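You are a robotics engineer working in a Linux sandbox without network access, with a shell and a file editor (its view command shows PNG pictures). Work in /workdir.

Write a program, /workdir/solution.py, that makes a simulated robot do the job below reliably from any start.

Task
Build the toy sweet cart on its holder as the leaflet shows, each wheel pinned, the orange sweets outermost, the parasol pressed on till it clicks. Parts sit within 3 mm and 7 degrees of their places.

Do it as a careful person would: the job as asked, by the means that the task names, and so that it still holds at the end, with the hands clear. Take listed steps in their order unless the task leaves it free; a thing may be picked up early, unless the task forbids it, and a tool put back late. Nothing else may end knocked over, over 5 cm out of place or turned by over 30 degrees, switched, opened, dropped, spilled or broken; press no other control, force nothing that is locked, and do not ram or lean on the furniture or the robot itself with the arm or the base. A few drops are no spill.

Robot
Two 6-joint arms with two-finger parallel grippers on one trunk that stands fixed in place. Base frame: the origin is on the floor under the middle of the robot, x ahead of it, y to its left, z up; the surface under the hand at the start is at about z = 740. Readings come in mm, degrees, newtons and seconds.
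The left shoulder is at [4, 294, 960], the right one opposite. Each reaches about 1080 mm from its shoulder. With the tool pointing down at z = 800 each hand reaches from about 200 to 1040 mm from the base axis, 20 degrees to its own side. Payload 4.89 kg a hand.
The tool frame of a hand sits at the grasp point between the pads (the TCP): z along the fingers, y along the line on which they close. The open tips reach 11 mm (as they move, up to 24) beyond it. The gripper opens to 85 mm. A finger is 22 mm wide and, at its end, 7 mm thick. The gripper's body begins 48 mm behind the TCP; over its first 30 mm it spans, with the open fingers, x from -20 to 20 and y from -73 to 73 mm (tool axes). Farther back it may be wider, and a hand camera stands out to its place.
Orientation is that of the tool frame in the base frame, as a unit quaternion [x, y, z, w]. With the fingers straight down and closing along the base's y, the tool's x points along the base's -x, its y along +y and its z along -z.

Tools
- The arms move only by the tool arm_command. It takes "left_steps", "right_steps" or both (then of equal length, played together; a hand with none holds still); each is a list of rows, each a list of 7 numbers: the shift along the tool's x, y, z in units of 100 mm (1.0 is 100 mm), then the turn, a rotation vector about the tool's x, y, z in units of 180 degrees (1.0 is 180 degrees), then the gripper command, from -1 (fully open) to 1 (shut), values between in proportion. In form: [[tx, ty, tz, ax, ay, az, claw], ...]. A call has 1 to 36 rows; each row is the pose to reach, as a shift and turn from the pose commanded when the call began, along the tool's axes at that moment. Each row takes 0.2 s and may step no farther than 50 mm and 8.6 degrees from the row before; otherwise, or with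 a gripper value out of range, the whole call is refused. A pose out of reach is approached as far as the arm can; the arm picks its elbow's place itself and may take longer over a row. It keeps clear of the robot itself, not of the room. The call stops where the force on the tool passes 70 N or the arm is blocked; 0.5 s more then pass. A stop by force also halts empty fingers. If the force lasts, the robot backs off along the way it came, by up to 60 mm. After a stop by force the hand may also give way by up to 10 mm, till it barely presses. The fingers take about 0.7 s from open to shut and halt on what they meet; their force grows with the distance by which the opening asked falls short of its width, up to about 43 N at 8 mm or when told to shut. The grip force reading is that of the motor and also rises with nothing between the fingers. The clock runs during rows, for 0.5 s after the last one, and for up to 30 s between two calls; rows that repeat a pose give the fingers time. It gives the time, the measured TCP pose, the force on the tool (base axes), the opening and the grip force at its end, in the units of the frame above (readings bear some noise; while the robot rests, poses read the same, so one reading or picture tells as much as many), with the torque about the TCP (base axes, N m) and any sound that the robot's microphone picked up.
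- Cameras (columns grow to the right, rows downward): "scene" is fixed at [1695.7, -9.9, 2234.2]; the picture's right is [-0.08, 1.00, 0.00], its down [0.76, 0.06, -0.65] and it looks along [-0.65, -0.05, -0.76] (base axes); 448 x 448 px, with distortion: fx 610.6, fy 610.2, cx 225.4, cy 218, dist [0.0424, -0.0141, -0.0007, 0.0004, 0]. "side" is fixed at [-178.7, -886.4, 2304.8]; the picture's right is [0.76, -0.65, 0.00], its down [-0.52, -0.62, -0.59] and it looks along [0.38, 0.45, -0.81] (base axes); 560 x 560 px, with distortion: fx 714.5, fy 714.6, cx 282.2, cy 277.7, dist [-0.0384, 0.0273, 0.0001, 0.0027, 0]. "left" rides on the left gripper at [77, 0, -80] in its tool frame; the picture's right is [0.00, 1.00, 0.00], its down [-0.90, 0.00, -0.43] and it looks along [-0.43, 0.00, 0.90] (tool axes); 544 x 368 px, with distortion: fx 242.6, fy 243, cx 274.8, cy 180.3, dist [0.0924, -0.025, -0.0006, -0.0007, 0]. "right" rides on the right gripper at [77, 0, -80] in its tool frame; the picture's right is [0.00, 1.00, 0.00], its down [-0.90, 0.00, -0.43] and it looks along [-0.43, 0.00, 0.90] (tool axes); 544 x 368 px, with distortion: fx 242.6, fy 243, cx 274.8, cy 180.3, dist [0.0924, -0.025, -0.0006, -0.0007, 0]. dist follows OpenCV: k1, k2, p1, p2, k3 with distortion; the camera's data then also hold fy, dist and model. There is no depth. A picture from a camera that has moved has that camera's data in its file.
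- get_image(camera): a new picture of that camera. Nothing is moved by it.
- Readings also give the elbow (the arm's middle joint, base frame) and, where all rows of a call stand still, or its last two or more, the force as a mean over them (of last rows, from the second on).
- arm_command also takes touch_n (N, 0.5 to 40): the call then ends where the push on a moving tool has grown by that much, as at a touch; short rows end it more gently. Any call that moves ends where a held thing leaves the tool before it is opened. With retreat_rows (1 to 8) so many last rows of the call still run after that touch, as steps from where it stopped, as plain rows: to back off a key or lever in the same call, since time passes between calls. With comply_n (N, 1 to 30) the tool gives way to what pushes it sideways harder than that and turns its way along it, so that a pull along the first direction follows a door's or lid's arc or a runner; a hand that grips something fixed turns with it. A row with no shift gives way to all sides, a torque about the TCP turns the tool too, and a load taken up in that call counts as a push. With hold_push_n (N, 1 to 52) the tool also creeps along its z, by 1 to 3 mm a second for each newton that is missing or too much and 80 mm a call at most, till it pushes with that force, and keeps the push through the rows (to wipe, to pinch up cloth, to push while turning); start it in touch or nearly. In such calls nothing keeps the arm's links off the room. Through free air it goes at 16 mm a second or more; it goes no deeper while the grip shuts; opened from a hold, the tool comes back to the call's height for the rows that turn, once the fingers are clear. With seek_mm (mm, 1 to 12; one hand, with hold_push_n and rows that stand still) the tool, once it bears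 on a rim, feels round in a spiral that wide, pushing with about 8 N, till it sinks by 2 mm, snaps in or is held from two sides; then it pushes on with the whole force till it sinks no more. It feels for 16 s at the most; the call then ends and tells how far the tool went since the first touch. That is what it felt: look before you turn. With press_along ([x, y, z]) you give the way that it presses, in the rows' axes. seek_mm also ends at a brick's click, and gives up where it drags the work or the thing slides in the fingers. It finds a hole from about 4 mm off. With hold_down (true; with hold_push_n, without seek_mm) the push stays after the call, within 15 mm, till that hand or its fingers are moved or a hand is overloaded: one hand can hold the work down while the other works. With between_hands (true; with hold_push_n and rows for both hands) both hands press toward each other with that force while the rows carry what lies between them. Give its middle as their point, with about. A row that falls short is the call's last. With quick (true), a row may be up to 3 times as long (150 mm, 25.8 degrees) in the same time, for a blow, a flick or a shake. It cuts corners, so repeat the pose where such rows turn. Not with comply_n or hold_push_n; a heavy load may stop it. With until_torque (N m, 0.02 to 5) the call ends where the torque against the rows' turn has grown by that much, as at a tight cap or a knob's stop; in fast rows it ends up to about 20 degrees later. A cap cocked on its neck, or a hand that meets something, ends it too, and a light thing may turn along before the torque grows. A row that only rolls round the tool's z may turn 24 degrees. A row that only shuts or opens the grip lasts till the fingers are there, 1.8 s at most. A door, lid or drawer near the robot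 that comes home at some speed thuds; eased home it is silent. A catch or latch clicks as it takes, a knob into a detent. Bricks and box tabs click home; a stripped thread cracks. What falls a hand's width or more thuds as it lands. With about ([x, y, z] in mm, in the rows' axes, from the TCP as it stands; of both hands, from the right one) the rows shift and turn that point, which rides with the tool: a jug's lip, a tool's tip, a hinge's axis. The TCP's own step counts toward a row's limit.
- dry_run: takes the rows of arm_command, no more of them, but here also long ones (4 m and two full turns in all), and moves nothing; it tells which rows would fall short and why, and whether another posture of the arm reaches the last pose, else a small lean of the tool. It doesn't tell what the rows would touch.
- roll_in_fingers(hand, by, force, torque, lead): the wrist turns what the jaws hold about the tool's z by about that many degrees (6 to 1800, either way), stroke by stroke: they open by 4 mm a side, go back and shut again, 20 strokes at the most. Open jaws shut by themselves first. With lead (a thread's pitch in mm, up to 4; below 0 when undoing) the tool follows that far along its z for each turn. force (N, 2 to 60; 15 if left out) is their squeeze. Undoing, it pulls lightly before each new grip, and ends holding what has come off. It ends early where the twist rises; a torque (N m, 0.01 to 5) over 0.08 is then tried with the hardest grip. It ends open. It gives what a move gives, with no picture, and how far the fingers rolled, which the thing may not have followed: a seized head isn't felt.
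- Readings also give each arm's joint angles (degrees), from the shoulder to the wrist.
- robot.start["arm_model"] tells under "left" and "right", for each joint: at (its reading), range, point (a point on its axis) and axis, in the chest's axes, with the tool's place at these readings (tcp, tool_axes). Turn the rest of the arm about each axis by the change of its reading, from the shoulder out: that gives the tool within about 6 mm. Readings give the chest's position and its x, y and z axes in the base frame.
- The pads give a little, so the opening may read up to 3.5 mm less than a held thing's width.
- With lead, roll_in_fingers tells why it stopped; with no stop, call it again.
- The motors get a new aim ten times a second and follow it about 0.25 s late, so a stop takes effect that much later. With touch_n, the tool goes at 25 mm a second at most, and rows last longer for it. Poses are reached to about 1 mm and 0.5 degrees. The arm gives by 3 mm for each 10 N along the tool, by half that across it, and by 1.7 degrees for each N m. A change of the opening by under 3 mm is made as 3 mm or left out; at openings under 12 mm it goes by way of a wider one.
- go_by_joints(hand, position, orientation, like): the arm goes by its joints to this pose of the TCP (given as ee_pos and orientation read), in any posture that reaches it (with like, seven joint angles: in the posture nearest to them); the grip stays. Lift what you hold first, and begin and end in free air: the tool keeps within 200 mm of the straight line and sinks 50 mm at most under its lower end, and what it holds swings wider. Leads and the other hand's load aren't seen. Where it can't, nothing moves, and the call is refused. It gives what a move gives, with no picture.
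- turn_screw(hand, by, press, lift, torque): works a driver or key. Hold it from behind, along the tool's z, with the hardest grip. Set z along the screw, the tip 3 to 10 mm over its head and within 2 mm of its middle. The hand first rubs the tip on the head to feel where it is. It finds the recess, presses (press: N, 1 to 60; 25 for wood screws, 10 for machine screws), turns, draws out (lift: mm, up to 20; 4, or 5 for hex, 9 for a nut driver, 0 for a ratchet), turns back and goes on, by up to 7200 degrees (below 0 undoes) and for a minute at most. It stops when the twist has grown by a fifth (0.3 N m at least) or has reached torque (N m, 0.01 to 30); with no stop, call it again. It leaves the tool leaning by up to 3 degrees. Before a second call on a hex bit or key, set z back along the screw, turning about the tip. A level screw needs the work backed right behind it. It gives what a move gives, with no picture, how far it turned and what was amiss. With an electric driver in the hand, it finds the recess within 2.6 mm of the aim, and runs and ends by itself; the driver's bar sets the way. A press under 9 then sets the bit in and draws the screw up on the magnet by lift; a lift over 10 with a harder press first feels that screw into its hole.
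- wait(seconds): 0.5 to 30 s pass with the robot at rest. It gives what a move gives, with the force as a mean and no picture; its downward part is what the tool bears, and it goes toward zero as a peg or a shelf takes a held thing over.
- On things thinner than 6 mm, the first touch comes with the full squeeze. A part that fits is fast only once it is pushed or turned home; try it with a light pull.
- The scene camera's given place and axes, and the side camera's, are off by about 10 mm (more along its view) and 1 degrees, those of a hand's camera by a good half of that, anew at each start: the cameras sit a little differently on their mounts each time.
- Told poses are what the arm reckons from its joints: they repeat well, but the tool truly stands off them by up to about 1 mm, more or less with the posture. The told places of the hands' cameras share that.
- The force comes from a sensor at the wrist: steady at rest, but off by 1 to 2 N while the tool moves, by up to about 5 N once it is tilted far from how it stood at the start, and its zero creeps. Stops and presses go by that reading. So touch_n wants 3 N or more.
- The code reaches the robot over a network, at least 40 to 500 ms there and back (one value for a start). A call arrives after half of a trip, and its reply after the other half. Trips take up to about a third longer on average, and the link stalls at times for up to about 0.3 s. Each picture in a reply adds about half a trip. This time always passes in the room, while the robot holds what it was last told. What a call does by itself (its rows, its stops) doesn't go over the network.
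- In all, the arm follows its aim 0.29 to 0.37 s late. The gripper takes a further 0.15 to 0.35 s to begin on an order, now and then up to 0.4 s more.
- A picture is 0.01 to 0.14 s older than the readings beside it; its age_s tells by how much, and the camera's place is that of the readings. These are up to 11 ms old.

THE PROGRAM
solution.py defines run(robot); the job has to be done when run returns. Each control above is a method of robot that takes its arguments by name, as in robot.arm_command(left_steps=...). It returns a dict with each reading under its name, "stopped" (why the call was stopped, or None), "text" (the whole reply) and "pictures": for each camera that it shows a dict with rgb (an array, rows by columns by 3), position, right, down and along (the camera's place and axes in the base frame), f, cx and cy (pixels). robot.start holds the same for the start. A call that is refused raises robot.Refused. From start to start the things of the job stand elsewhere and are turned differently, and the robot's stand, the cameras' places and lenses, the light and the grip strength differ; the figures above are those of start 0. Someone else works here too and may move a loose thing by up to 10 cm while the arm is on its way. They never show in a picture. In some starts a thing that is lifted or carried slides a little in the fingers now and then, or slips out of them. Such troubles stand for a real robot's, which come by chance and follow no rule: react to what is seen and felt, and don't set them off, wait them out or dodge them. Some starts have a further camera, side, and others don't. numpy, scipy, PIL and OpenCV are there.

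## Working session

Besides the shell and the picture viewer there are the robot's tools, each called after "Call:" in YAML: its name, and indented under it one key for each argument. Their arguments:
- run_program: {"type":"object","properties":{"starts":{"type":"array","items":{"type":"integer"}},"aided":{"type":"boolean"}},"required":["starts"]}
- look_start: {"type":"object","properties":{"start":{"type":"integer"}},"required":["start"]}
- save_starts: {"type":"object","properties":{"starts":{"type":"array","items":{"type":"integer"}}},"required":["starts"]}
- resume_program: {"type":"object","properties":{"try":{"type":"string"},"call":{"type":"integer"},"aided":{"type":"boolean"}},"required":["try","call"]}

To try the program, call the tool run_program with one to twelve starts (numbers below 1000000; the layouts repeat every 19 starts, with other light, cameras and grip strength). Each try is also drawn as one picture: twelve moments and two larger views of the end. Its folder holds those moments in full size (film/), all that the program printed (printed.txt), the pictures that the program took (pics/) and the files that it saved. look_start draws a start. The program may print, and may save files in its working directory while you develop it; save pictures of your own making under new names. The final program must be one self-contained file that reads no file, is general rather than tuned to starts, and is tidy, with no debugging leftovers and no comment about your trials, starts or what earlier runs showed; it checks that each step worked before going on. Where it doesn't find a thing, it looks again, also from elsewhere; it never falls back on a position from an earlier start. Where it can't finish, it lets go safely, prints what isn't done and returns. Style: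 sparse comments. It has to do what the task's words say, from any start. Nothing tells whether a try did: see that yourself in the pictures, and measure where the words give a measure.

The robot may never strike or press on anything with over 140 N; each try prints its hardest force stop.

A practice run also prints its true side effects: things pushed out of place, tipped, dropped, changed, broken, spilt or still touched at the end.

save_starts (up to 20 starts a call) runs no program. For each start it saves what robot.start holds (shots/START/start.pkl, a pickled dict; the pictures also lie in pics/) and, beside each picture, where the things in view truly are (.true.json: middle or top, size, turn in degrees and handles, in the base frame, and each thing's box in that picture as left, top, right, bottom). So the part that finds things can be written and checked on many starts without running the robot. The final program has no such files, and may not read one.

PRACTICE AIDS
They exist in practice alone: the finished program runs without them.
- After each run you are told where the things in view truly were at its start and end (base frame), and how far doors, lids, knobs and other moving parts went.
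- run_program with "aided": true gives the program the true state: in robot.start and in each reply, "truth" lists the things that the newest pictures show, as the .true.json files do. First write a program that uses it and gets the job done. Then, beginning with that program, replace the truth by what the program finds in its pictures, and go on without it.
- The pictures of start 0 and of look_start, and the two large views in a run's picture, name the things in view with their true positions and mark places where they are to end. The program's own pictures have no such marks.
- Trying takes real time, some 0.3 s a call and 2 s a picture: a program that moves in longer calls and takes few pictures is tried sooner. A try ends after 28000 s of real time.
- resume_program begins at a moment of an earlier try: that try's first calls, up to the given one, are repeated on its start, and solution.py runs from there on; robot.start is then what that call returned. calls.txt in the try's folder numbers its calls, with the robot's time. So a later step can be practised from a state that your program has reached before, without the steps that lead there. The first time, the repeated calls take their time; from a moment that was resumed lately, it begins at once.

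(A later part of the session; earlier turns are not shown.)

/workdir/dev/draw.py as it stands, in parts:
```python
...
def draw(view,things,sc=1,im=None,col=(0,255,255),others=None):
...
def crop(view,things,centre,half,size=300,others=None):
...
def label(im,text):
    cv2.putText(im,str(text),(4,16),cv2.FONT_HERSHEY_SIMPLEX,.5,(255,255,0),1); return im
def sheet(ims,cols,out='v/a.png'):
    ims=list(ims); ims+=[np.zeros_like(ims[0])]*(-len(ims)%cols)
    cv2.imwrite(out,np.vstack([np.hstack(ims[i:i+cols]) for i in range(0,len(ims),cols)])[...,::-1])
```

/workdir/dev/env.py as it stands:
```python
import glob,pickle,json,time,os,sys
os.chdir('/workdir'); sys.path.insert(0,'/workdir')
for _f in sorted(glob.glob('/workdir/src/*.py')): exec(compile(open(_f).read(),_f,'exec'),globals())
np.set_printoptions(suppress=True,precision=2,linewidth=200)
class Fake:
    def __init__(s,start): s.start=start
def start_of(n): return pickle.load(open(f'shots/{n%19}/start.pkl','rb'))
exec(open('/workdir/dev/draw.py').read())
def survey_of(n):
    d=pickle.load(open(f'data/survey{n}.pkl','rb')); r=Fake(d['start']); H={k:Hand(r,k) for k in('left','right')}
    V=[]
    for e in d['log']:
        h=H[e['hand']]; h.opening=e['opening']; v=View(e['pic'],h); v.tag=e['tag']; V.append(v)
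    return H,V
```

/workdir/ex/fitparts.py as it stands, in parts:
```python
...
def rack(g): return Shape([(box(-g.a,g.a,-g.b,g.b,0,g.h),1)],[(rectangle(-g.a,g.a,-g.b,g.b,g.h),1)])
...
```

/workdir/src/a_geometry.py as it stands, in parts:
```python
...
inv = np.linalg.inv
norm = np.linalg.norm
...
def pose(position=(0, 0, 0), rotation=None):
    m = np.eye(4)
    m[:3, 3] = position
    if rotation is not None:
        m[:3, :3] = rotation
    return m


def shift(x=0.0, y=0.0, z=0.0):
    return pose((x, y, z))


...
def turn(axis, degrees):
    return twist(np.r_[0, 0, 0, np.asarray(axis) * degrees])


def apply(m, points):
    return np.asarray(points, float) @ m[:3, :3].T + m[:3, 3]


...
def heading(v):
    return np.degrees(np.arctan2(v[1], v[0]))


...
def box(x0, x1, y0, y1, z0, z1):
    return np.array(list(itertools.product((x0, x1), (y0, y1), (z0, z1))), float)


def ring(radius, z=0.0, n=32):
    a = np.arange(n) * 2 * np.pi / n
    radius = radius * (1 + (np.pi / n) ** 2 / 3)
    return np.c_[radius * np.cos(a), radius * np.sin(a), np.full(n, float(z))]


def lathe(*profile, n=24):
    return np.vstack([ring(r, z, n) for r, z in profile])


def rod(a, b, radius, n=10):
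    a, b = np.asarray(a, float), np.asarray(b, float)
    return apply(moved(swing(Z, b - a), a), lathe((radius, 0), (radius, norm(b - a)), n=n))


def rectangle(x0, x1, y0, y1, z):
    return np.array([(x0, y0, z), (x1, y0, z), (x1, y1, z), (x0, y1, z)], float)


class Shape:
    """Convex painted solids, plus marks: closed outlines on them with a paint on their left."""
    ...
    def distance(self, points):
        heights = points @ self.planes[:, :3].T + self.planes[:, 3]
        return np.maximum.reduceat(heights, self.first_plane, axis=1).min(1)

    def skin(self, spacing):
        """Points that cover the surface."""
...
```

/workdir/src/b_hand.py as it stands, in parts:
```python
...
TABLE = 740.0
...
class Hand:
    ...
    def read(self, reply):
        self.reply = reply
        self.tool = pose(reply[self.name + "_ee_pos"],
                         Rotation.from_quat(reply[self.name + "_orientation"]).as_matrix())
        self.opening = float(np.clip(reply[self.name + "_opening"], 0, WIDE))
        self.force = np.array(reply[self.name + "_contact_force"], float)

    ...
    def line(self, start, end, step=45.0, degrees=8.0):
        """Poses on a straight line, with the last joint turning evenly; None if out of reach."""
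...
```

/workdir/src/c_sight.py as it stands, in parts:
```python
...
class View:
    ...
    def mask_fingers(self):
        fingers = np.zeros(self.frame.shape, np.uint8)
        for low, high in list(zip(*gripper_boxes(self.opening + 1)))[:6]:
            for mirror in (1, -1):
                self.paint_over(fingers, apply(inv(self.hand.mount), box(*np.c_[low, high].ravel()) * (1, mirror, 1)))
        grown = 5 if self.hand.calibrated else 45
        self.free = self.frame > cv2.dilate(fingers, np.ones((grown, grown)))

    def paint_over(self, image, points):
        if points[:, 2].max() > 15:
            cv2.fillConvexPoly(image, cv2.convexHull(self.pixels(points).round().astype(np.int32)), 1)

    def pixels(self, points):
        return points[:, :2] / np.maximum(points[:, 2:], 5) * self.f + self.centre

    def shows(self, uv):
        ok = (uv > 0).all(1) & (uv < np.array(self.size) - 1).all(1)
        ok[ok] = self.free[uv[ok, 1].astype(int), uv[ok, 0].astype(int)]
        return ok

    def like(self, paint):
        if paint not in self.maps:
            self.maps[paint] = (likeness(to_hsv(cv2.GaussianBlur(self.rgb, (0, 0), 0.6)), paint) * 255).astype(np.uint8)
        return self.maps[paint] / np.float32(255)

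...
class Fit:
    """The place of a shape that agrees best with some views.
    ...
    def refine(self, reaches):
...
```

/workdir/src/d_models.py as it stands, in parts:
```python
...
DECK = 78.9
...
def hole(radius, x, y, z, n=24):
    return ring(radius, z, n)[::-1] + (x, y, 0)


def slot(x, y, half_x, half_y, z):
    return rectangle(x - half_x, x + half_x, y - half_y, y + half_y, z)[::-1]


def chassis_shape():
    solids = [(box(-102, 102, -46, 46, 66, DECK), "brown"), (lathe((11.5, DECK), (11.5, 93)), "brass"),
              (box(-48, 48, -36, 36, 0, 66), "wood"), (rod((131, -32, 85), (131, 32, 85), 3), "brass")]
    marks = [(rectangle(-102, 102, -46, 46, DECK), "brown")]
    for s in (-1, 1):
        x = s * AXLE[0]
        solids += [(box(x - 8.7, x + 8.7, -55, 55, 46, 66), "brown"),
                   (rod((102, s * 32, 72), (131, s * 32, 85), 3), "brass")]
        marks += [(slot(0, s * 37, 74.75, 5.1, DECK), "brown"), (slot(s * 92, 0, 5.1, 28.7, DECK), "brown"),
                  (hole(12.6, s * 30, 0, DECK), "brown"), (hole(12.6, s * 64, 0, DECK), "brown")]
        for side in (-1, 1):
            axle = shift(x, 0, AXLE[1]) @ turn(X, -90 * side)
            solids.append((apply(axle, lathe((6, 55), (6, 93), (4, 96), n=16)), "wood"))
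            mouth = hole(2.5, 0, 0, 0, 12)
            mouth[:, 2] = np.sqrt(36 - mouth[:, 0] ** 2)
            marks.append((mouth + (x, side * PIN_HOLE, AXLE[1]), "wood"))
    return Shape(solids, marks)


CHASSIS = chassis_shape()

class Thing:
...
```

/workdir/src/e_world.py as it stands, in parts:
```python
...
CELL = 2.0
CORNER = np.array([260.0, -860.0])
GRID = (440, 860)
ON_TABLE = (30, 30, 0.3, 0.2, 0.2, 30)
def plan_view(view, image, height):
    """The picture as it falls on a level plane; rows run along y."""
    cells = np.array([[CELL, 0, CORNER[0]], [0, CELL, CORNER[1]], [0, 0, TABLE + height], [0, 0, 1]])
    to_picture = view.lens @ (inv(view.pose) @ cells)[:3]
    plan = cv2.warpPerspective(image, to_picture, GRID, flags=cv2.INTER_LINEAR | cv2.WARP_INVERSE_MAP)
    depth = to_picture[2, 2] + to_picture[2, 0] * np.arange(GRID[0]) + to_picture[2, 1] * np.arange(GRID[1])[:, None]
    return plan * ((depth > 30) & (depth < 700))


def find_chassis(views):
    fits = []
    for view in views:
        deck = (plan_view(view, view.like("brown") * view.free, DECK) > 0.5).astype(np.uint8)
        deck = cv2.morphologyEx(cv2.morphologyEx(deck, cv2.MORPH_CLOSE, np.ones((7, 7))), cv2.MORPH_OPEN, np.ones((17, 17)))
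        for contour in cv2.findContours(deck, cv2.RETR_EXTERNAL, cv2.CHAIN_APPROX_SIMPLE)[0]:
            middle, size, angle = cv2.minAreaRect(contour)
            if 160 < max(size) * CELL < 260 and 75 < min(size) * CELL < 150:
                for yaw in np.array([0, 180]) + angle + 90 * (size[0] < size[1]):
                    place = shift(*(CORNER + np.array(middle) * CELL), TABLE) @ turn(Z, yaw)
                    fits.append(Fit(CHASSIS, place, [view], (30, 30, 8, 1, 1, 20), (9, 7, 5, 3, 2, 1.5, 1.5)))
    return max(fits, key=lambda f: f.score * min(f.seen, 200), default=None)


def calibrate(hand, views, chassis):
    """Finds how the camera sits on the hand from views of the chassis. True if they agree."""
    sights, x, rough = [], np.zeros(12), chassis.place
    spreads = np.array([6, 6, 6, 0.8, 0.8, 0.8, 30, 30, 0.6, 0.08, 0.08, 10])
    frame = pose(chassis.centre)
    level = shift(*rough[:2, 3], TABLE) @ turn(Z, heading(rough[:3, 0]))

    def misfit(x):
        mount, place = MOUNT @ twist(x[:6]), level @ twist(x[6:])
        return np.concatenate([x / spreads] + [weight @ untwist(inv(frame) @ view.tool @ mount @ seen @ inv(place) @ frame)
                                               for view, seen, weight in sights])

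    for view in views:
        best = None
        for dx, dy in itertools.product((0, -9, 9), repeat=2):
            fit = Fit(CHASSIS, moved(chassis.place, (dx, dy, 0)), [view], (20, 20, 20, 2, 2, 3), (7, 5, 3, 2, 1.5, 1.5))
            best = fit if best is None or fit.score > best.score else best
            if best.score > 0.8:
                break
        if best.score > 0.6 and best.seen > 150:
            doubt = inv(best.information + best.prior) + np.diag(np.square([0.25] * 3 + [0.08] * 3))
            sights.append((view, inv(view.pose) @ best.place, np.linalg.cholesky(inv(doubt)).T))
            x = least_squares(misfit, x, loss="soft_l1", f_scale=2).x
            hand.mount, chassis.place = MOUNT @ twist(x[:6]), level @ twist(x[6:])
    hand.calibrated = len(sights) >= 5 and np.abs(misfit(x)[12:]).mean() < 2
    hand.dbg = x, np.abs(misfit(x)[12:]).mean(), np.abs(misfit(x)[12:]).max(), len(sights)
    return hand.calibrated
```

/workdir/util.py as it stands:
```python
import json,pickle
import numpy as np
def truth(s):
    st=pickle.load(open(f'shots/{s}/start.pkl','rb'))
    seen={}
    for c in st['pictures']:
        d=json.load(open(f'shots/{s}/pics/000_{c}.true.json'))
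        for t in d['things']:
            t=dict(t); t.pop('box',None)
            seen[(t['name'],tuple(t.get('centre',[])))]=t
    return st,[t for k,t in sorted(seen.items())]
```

```bash
cd /workdir; cat >> dev/env.py <<'E'
def loaded(n):
    H,V=survey_of(n); c=pickle.load(open('data/cal.pkl','rb'))[n]
    for h,m in zip(H.values(),c): h.mount=m; h.calibrated=True
    for v in V: v.mask_fingers()
    C=c[2] if c[2][0,0]>0 else c[2]@turn(Z,180)
    return H,V,Thing(CHASSIS,C)
E
python3 - <<'E'
exec(open('/workdir/dev/env.py').read())
H,V,cart=loaded(13)
sheet([label(draw(V[i],[cart]),i) for i in (1,2,3,5,6,8,9,11,12,14,16,25)],3)
E
```

```text
(no output)
```

View /workdir/v/a.png

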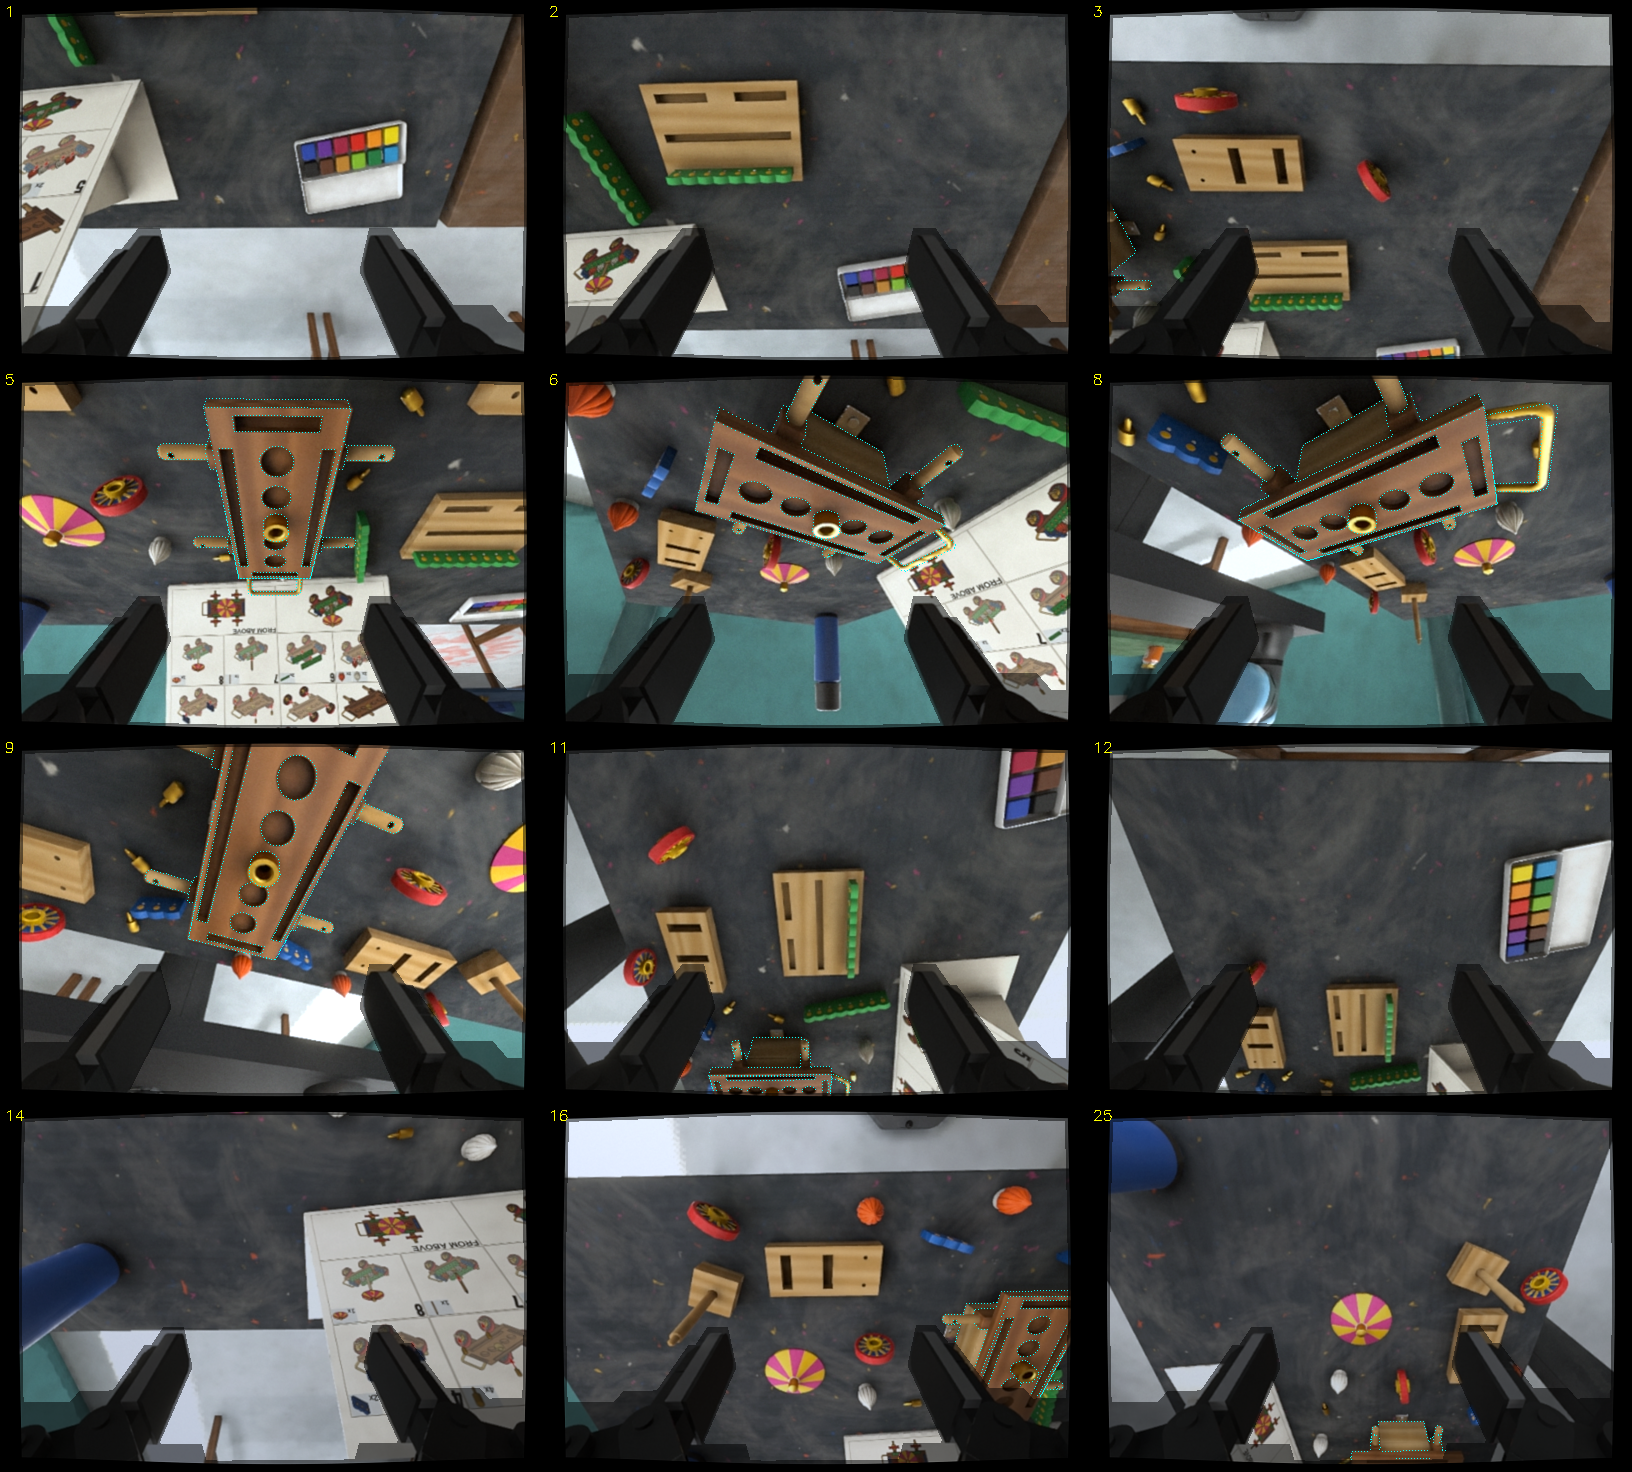

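```bash
cd /workdir; python3 - <<'E'
exec(open('/workdir/dev/env.py').read())
H,V,cart=loaded(13)
def ortho(vs,h):
    acc=0;W=0
    for v in vs:
        w=plan_view(v,v.free.astype(np.float32),h)
        acc=acc+np.dstack([plan_view(v,np.ascontiguousarray(v.rgb[...,k]),h) for k in range(3)])*w[...,None]; W=W+w
    im=np.clip(acc/np.maximum(W,1e-3)[...,None]*62,0,255).astype(np.uint8)
    for x in range(300,1140,100): im[:,int((x-CORNER[0])/2)]=(0,120,120); cv2.putText(im,str(x),(int((x-CORNER[0])/2),12),0,.4,(255,255,0))
    for y in range(-800,860,100): im[int((y-CORNER[1])/2)]=(0,120,120); cv2.putText(im,str(y),(0,int((y-CORNER[1])/2)),0,.4,(255,255,0))
    return im
sheet([ortho([V[1],V[14]],0),ortho([V[12],V[25]],0),ortho([V[2],V[15]],16),ortho([V[3],V[16]],23)],4)
E
```

```text
(no output)
```

View /workdir/v/a.png

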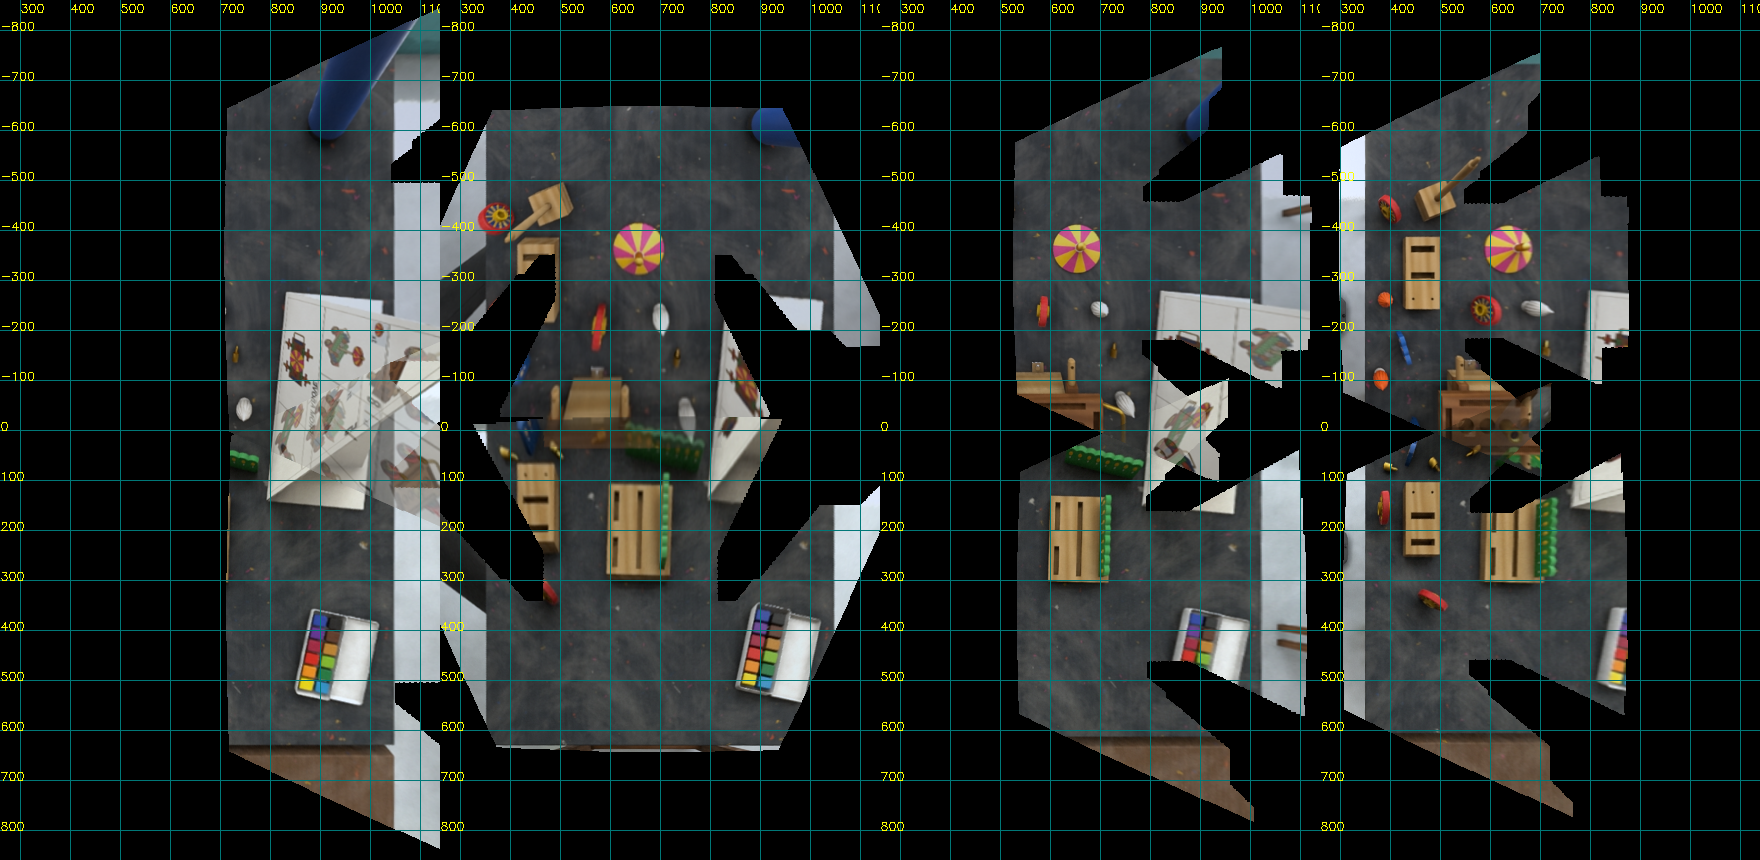

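```bash
cd /workdir; python3 - <<'E'
s=open('src/d_models.py').read()
s=s[:s.index("CHASSIS = chassis_shape()")]
s+='''def board_shape(scallops, length, paint):
    solids, marks = [], []
    u = np.linspace(-1, 1, 7)
    half = length / scallops / 2
    profile = np.r_[np.c_[u * half, 32.2 - 3 * u ** 2], [(-half, 0), (half, 0)]]
    for x in np.arange(1 - scallops, scallops, 2) * half:
        solids.append((np.vstack([np.insert(profile + (x, 0), 1, y, axis=1) for y in (-4.5, 4.5)]), paint))
        marks += [(apply(shift(x, s * 4.5, 22) @ turn(X, -90 * s), ring(3.55, 0, 10)), "brass") for s in (-1, 1)]
    return Shape(solids, marks)


def sweet_shape(paint):
    bulb = lathe((11.6, 7), (14.35, 11), (15.1, 16), (14.4, 21), (11.35, 28), (5, 35), n=20)
    return Shape([(lathe((11.55, 0), (11.55, 7), n=20), "white"), (bulb, paint),
                  (lathe((5, 35), (1, 42.5), n=10), paint)])


def rack_shape(half_x, half_y, top, cuts):
    return Shape([(box(-half_x, half_x, -half_y, half_y, 0, top), "wood")],
                 [(loop, "wood") for loop in [rectangle(-half_x, half_x, -half_y, half_y, top)] + cuts])


class Rest:
    """A way to lie on the table, with a level section by which it is looked for."""

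    def __init__(self, shape, place, height, paint, period):
        self.place, self.height, self.paint = place, height, paint
        self.yaws = np.arange(0, period, np.clip(300 / shape.radius, 3, 20)) if period else np.zeros(1)
        step = np.clip(shape.radius / 30, 1, 3)
        span = np.arange(-2 * shape.radius, 2 * shape.radius, step)
        xy = np.stack(np.meshgrid(span, span), -1).reshape(-1, 2)
        depth = shape.distance(apply(inv(place), np.c_[xy, np.full(len(xy), height)]))
        inside = xy[depth < -0.4]
        gap = cKDTree(inside).query(xy, distance_upper_bound=10)[0]
        outside = xy[(gap > 5) & (gap < 9)]
        self.middle = inside[norm(inside - inside.mean(0), axis=1).argmin()]
        self.inside, self.outside = (np.random.default_rng(0).permutation(p)[:60] - self.middle
                                     for p in (inside, outside))


class Kind:
    def __init__(self, name, count, shape, rests, round_=False):
        self.name, self.count, self.shape, self.round = name, count, shape, round_
        self.rests = [Rest(shape, *rest) for rest in rests]


class Thing:
    def __init__(self, kind, place):
        self.kind, self.shape, self.place = kind, kind.shape, place

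    @property
    def centre(self):
        return apply(self.place, self.shape.middle)


def lying(height, tilt=90):
    return shift(z=height) @ turn(Y, -tilt)


def board_kind(name, scallops, length, paint):
    return Kind(name, 2, board_shape(scallops, length, paint),
                [(pose(), 26, paint, 180), (shift(z=4.5) @ turn(X, 90), 7, paint + "+brass", 360)])


def sweet_kind(paint):
    return Kind(paint + " sweet", 2, sweet_shape(paint), [(pose(), 18, paint, 0), (lying(15.1), 17, paint, 360)], True)


CHASSIS = Kind("chassis", 1, chassis_shape(), [(pose(), DECK - 1, "brown+brass", 180)])
LEAFLET = Kind("leaflet", 1, Shape([(apply(turn(Y, 30), box(0, 2, -210, 210, 1, 305)), "white"),
                                    (box(0, 195, -210, 210, 0, 2), "white")]), [(pose(), 1, "white", 360)])
BOTTLE = Kind("bottle", 1, Shape([(lathe((36, 0), (36, 195)), "blue"), (lathe((34, 195), (34, 255)), "table")]),
              [(pose(), 30, "blue", 0)], True)
PAINT_BOX = Kind("paint box", 1, Shape([(box(-67, 67, -82, 82, 0, 14), "white")]),
                 [(pose(), 10, "white+red+orange+brass+green+blue", 180)])
SMALL_RACK = Kind("small rack", 2, rack_shape(34, 72, 23, [slot(0, y, 23.5, 6.7, 23) for y in (-5, 48)]
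                                              + [hole(2.5, x, -52, 23, 8) for x in (-19, 19)]),
                  [(pose(), 22, "wood", 360)])
BIG_RACK = Kind("big rack", 1, rack_shape(60, 85, 16, [slot(x, 0, 5.1, 74.75, 16) for x in (0, 45)]
                                          + [slot(-45, y, 5.1, 28.7, 16) for y in (-44, 44)]),
                [(pose(), 15, "wood", 360)])
BLOCK = Kind("block", 1, rack_shape(28, 28, 29, []), [(pose(), 28, "wood", 90)])
WHEEL = Kind("wheel", 4, Shape([(lathe((28, -6), (28, 6), n=36), "red"), (lathe((11, -11), (11, 11), n=16), "brass")],
                               [(ring(23, 6)[::-1], "red"), (ring(23, -6), "red")]),
             [(lying(28), 50, "red", 180), (shift(z=11), 15, "red+brass+blue", 0)], True)
PIN = Kind("pin", 4, Shape([(lathe((6, 0), (6, 18), n=16), "brass"), (lathe((0.8, -14), (2, -10), (2, 0), n=8), "brass")]),
           [(lying(6), 6, "brass", 360), (shift(z=18) @ turn(X, 180), 12, "brass", 0)], True)
SHORT = board_kind("short board", 3, 56, "blue")
LONG = board_kind("long board", 8, 148, "green")
ORANGE, WHITE = sweet_kind("orange"), sweet_kind("white")
POLE_LENGTH = 112.0
POLE = Kind("pole", 1, Shape([(lathe((6, 0), (6, POLE_LENGTH), n=16), "wood+brown"),
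                              (lathe((3.6, POLE_LENGTH), (3.6, POLE_LENGTH + 8), n=12), "wood+brown")]),
            [(lying(6), 6, "wood", 360)], True)
PARASOL = Kind("parasol", 1, Shape([(lathe((50, 0), (50, 2), (9, 22), n=40), "magenta+brass+white"),
                                    (lathe((7.8, 22), (7.8, 36.4), (1.5, 42), n=16), "brass")]),
               [(pose(), 5, "magenta+brass", 0)], True)
FIXTURES = (LEAFLET, BOTTLE, PAINT_BOX, BIG_RACK, SMALL_RACK, BLOCK)
PARTS = (PARASOL, POLE, WHEEL, LONG, SHORT, ORANGE, WHITE, PIN)

# Where a part may stand in a rack.
NESTS = {
    (SMALL_RACK, WHEEL): [shift(0, y, 38) @ turn(Z, 90) @ lying(0) for y in (-5, 48)],
    (SMALL_RACK, PIN): [shift(x, -52, 23) for x in (-19, 19)],
    (BIG_RACK, LONG): [shift(x, 0, 9) @ turn(Z, 90) for x in (0, 45)],
    (BIG_RACK, SHORT): [shift(-45, y, 9) @ turn(Z, 90) for y in (-44, 44)],
    (BLOCK, POLE): [shift(z=8)]}
'''
s=s.replace('''(rod((131, -32, 85), (131, 32, 85), 3), "brass")]''','''(rod((131, -32, 85), (131, 32, 85), 3), "brass"),
              (box(-8, 8, -54, 54, 0, 5), "table+white")]''')
open('src/d_models.py','w').write(s)

s=open('src/e_world.py').read()
old=s[s.index("def find_chassis"):s.index("def calibrate")]
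s=s.replace(old,'''def fused_plan(views, paint, height, known):
    """How much each cell of a level plane looks like the paint, and whether it was seen."""
    total, weights = np.zeros((2, *GRID[::-1]), np.float32)
    for view in views:
        cover, to_camera = np.zeros(view.free.shape, np.uint8), inv(view.pose)
        for thing in known:
            points = apply(thing.place, thing.shape.points)
            above = points[:, 2] > TABLE + height - 3
            points[:, 2] = np.maximum(points[:, 2], TABLE + height - 3)
            points = apply(to_camera, points)
            for span in thing.shape.solids:
                if above[span].any():
                    view.paint_over(cover, points[span])
        open_ = (view.free & (cover == 0)).astype(np.float32)
        total += plan_view(view, view.like(paint) * open_, height)
        weights += plan_view(view, open_, height)
    return total / np.maximum(weights, 0.05), weights > 0.05


def guesses(rest, views, known, most):
    """Places at which the rest's section covers its paint best."""
    plan, seen = fused_plan(views, rest.paint, rest.height, known)
    stride = 1 if len(rest.yaws) < 20 else 2
    cells = np.argwhere(cv2.blur(plan, (3, 3))[::stride, ::stride] > 0.3)[:, ::-1] * stride
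    if len(cells) == 0:
        return []
    cells = cells[::len(cells) // 6000 + 1]
    plan = np.pad(np.where(seen, plan, 0.4), 150, constant_values=0.4)
    flat, scores = (cells + 150) @ (1, plan.shape[1]), []
    for yaw in rest.yaws:
        inside, outside = (plan.ravel()[flat[:, None] + np.round(p @ turn(Z, yaw)[:2, :2].T / CELL).astype(int)
                                        @ (1, plan.shape[1])].mean(1) for p in (rest.inside, rest.outside))
        scores.append(inside - 0.6 * outside)
    scores, found = np.array(scores), []
    size = norm(rest.inside, axis=1).max()
    while len(found) < most and scores.max() > 0.15:
        k, n = np.unravel_index(scores.argmax(), scores.shape)
        found.append(shift(*(CORNER + cells[n] * CELL), TABLE) @ turn(Z, rest.yaws[k]) @ shift(*-rest.middle) @ rest.place)
        gap = norm(cells - cells[n], axis=1) * CELL
        period = rest.yaws[-1] + rest.yaws[min(1, len(rest.yaws) - 1)] + 1e-6
        alike = np.abs((rest.yaws - rest.yaws[k] + period / 2) % period - period / 2) < 50
        scores[:, gap < max(0.6 * size, 10)] *= np.where(alike, 0, 0.9)[:, None]
    return found


def best_views(shape, place, views, most=6):
    points = apply(place, shape.skin(max(round(shape.radius / 2), 6)))
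    worth = []
    for view in views:
        q = apply(inv(view.pose), points)
        worth.append(((q[:, 2] > 30) & view.shows(view.pixels(q))).mean() / max(norm(q, axis=1).mean(), 150))
    return [views[k] for k in np.argsort(worth)[::-1][:most] if worth[k] > 0.3 / 800]


def overlap(a, b):
    """How deep one thing reaches into another."""
    if norm(a.centre - b.centre) > a.shape.radius + b.shape.radius:
        return 0
    a, b = sorted((a, b), key=lambda t: t.shape.radius)
    points = apply(inv(b.place) @ a.place, np.vstack([a.shape.skin(5), a.shape.middle]))
    return -b.shape.distance(points).min()


def nested(holder, part):
    return (holder.kind, part.kind) in NESTS or (part.kind, holder.kind) in NESTS


def search(kind, views, known, wanted, least=0.5):
    """Up to so many things of a kind that are not among the known ones."""
    places = [p for rest in kind.rests for p in guesses(rest, views, known, 3 * wanted + 3)]
    places += [t.place @ nest for t in known for nest in NESTS.get((t.kind, kind), ())]
    fits = []
    for place in places:
        fit = Fit(kind.shape, place, best_views(kind.shape, place, views), ON_TABLE, (5, 3), others=known)
        if fit.score > least / 2:
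            fits.append(fit.refine((2, 1.5)))
    found = []
    for fit in sorted(fits, key=lambda f: -f.score):
        thing = Thing(kind, fit.place)
        thing.score, thing.seen = fit.score, fit.seen
        if len(found) < wanted and fit.score > least and all(
                overlap(thing, other) < 3.5 for other in known + found if not nested(other, thing)):
            found.append(thing)
    return found


''')
s=s.replace("Fit(CHASSIS, moved","Fit(chassis.shape, moved").replace("spreads = np.array([6, 6, 6,","spreads = np.array([6, 6, 10,")
s=s.replace("    return plan * ((depth > 30) & (depth < 700))","    return plan * ((depth > 30) & (depth < 700))")
open('src/e_world.py','w').write(s)
E
cat >> dev/env.py <<'E'
from util import truth as _truth
TN={'cart wheel':WHEEL,'brass linchpin':PIN,'long cart board':LONG,'short cart board':SHORT,'orange plaster sweet':ORANGE,'white plaster sweet':WHITE}
def true_parts(n):
    import re
    return [(TN[t['name']],np.array(t['centre']),t['yaw']) for t in _truth(n%19)[1] if t['name'] in TN and 'centre' in t]
E
cat > dev/t_find.py <<'E'
exec(open('/workdir/dev/env.py').read())
res={}
for s in eval(sys.argv[1]):
    H,V,cart=loaded(s); known=[cart]; T=true_parts(s); t0=time.time(); line=[]
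    for kind in FIXTURES+PARTS:
        t=time.time(); f=search(kind,V,known,kind.count+1,least=.25)
        txt=[]
        for th in f:
            d=min([norm(c-th.centre) for k,c,y in T if k is kind],default=-1)
            txt.append('%.2f'%th.score+('' if d<3 else '(!%d)'%d))
        line.append(kind.name.replace(' ','')[:6]+' '+' '.join(txt[:kind.count])+' |'+' '.join(x[:4] for x in txt[kind.count:]))
        known+=f[:kind.count]
    print(s,len(T),'; '.join(line),round(time.time()-t0,1))
    pickle.dump([(t.kind.name,t.place) for t in known],open(f'data/world{s}.pkl','wb'))
if len(sys.argv)>2: sheet([label(draw(V[i],known),i) for i in eval(sys.argv[2])],3)
E
python3 dev/t_find.py "[13]" "(1,2,3,5,6,8,9,14,15,16,21,24)"
```

```text
13 16 leafle 0.92 |0.55; bottle 0.63 |; paintb 0.44 |0.44; bigrac  |; smallr 0.71 0.51 |0.29; block 0.83 |; paraso 0.61 |0.28; pole 0.77 |0.44; wheel 0.78 0.76 0.75 0.69 |; longbo 0.81 0.52(!37) |0.43; shortb 0.76 0.71 |0.35; orange 0.87 0.72 |; whites 0.83 0.77 |0.45; pin 0.62 0.60 0.48(!13) 0.48 |0.46 9.2
```

View /workdir/v/a.png

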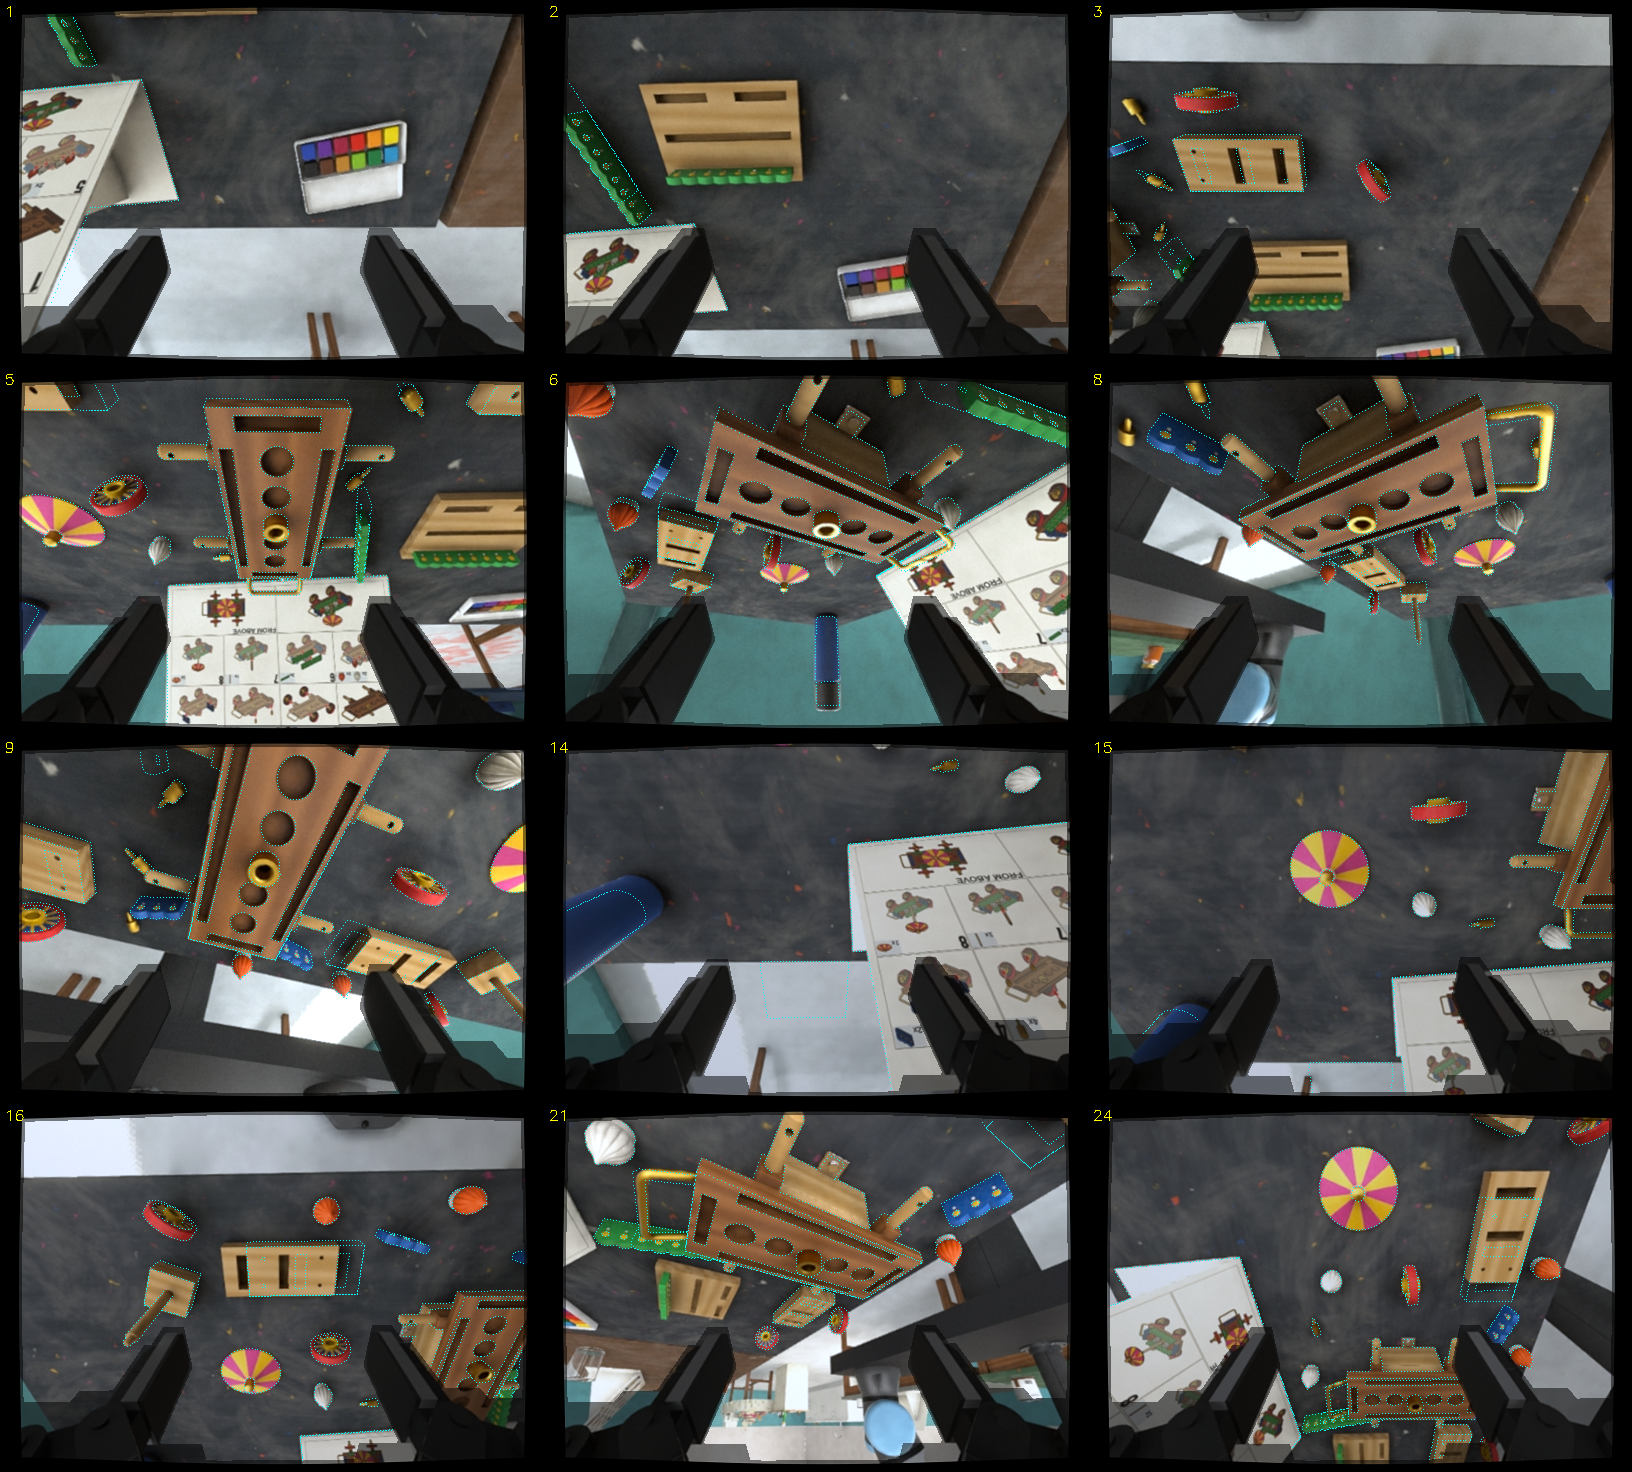

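```bash
cd /workdir; python3 - <<'E'
exec(open('/workdir/dev/env.py').read())
H,V,cart=loaded(13)
ims=[]
for p,h in(('wood',15),('wood+brown',22),('brass',6)):
    pl,seen=fused_plan(V,p,h,[cart]); im=np.dstack([pl*255]*3).astype(np.uint8); im[~seen]=(60,0,0); ims.append(im[130:730])
a=np.hstack(ims)
T=[t for t in true_parts(13) if t[0] is PIN]; c=[]
for k,cen,yaw in T[:3]:
    pl=pose(cen)@turn(Z,yaw)@turn(X,90)@shift(z=-2)
    for v in best_views(PIN.shape,pl,V): c.append(crop(v,[Thing(PIN,pl)],cen,24,220))
b=np.vstack([np.hstack(c[i:i+6]) for i in(0,6,12)])
cv2.imwrite('v/a.png',np.vstack([a,b])[...,::-1])
E
```

```text
(no output)
```

View /workdir/v/a.png

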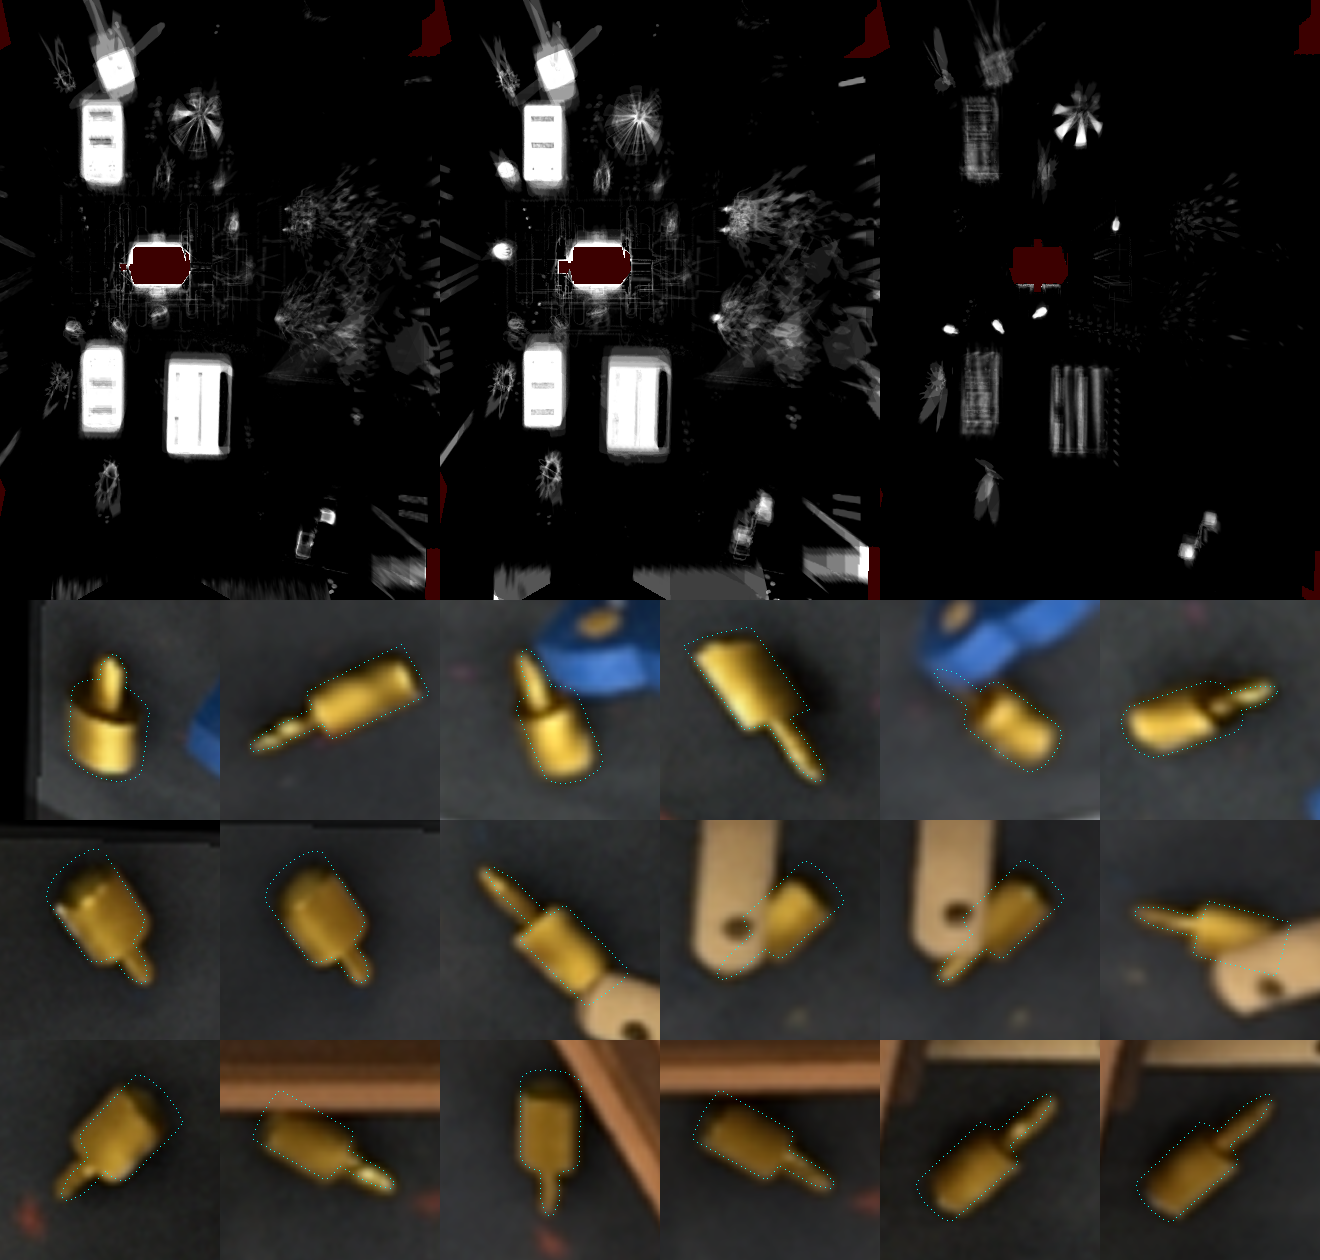

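```bash
cd /workdir; python3 - <<'E'
exec(open('/workdir/dev/env.py').read())
H,V,cart=loaded(13)
for kind in (BIG_RACK,SMALL_RACK):
  for p in guesses(kind.rests[0],V,[cart],7):
    f=Fit(kind.shape,p,best_views(kind.shape,p,V),ON_TABLE,(5,3,2,1.5),others=[cart])
    print(kind.name,p[:3,3],round(heading(p[:3,0])),f.change,round(f.score,2),f.seen)
E
```

```text
big rack [645.63 238.61 740.  ] -3 [-2.61 -5.61 -0.07 -0.    0.02 -0.77] 0.21 1983
big rack [642.3 189.3 740. ] 180 [-4.17  2.37  0.1   0.03 -0.07  1.62] 0.25 1915
big rack [450.3 173.3 740. ] 180 [-4.87 -3.73  0.19  0.64 -0.07 -0.23] 0.21 1657
big rack [ 453.95 -319.4   740.  ] -159 [-0.6   1.57 -0.07  0.04 -0.06 -0.9 ] 0.14 1759
big rack [642.37 241.39 740.  ] 177 [ 0.6  -6.64 -0.07  0.04  0.01 -0.78] 0.21 1858
big rack [978.44 697.47 740.  ] 174 [-3.16  2.73 -0.   -0.04  0.03  6.32] 0.21 651
big rack [645.7 186.7 740. ] 0 [ 2.61  5.66 -0.03  0.06 -0.01  1.58] 0.21 1889
small rack [460. 188. 740.] 179 [  4.7  -12.25   0.33  -0.2    0.1    1.17] 0.7 1138
small rack [ 460. -284.  740.] 179 [ 4.55 -0.21 -0.13 -0.1   0.12  1.06] 0.47 1112
small rack [660. 224. 740.] 0 [ 0.11  2.8  -0.56 -0.01  0.15  1.7 ] 0.28 1173
small rack [ 488. -472.  740.] -17 [ 1.93 -0.8  -0.33 -0.05  0.03 -0.12] 0.18 1042
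small rack [660. 176. 740.] 0 [ 1.96  3.44 -0.8  -0.19  0.23  1.45] 0.19 1319
small rack [996. 680. 740.] 0 [ 0.02  1.48  0.01 -0.01  0.    0.06] 0.28 360
small rack [ 460. -332.  740.] 179 [ 4.61 -0.58 -0.    0.11  0.12  1.01] 0.47 1152
```

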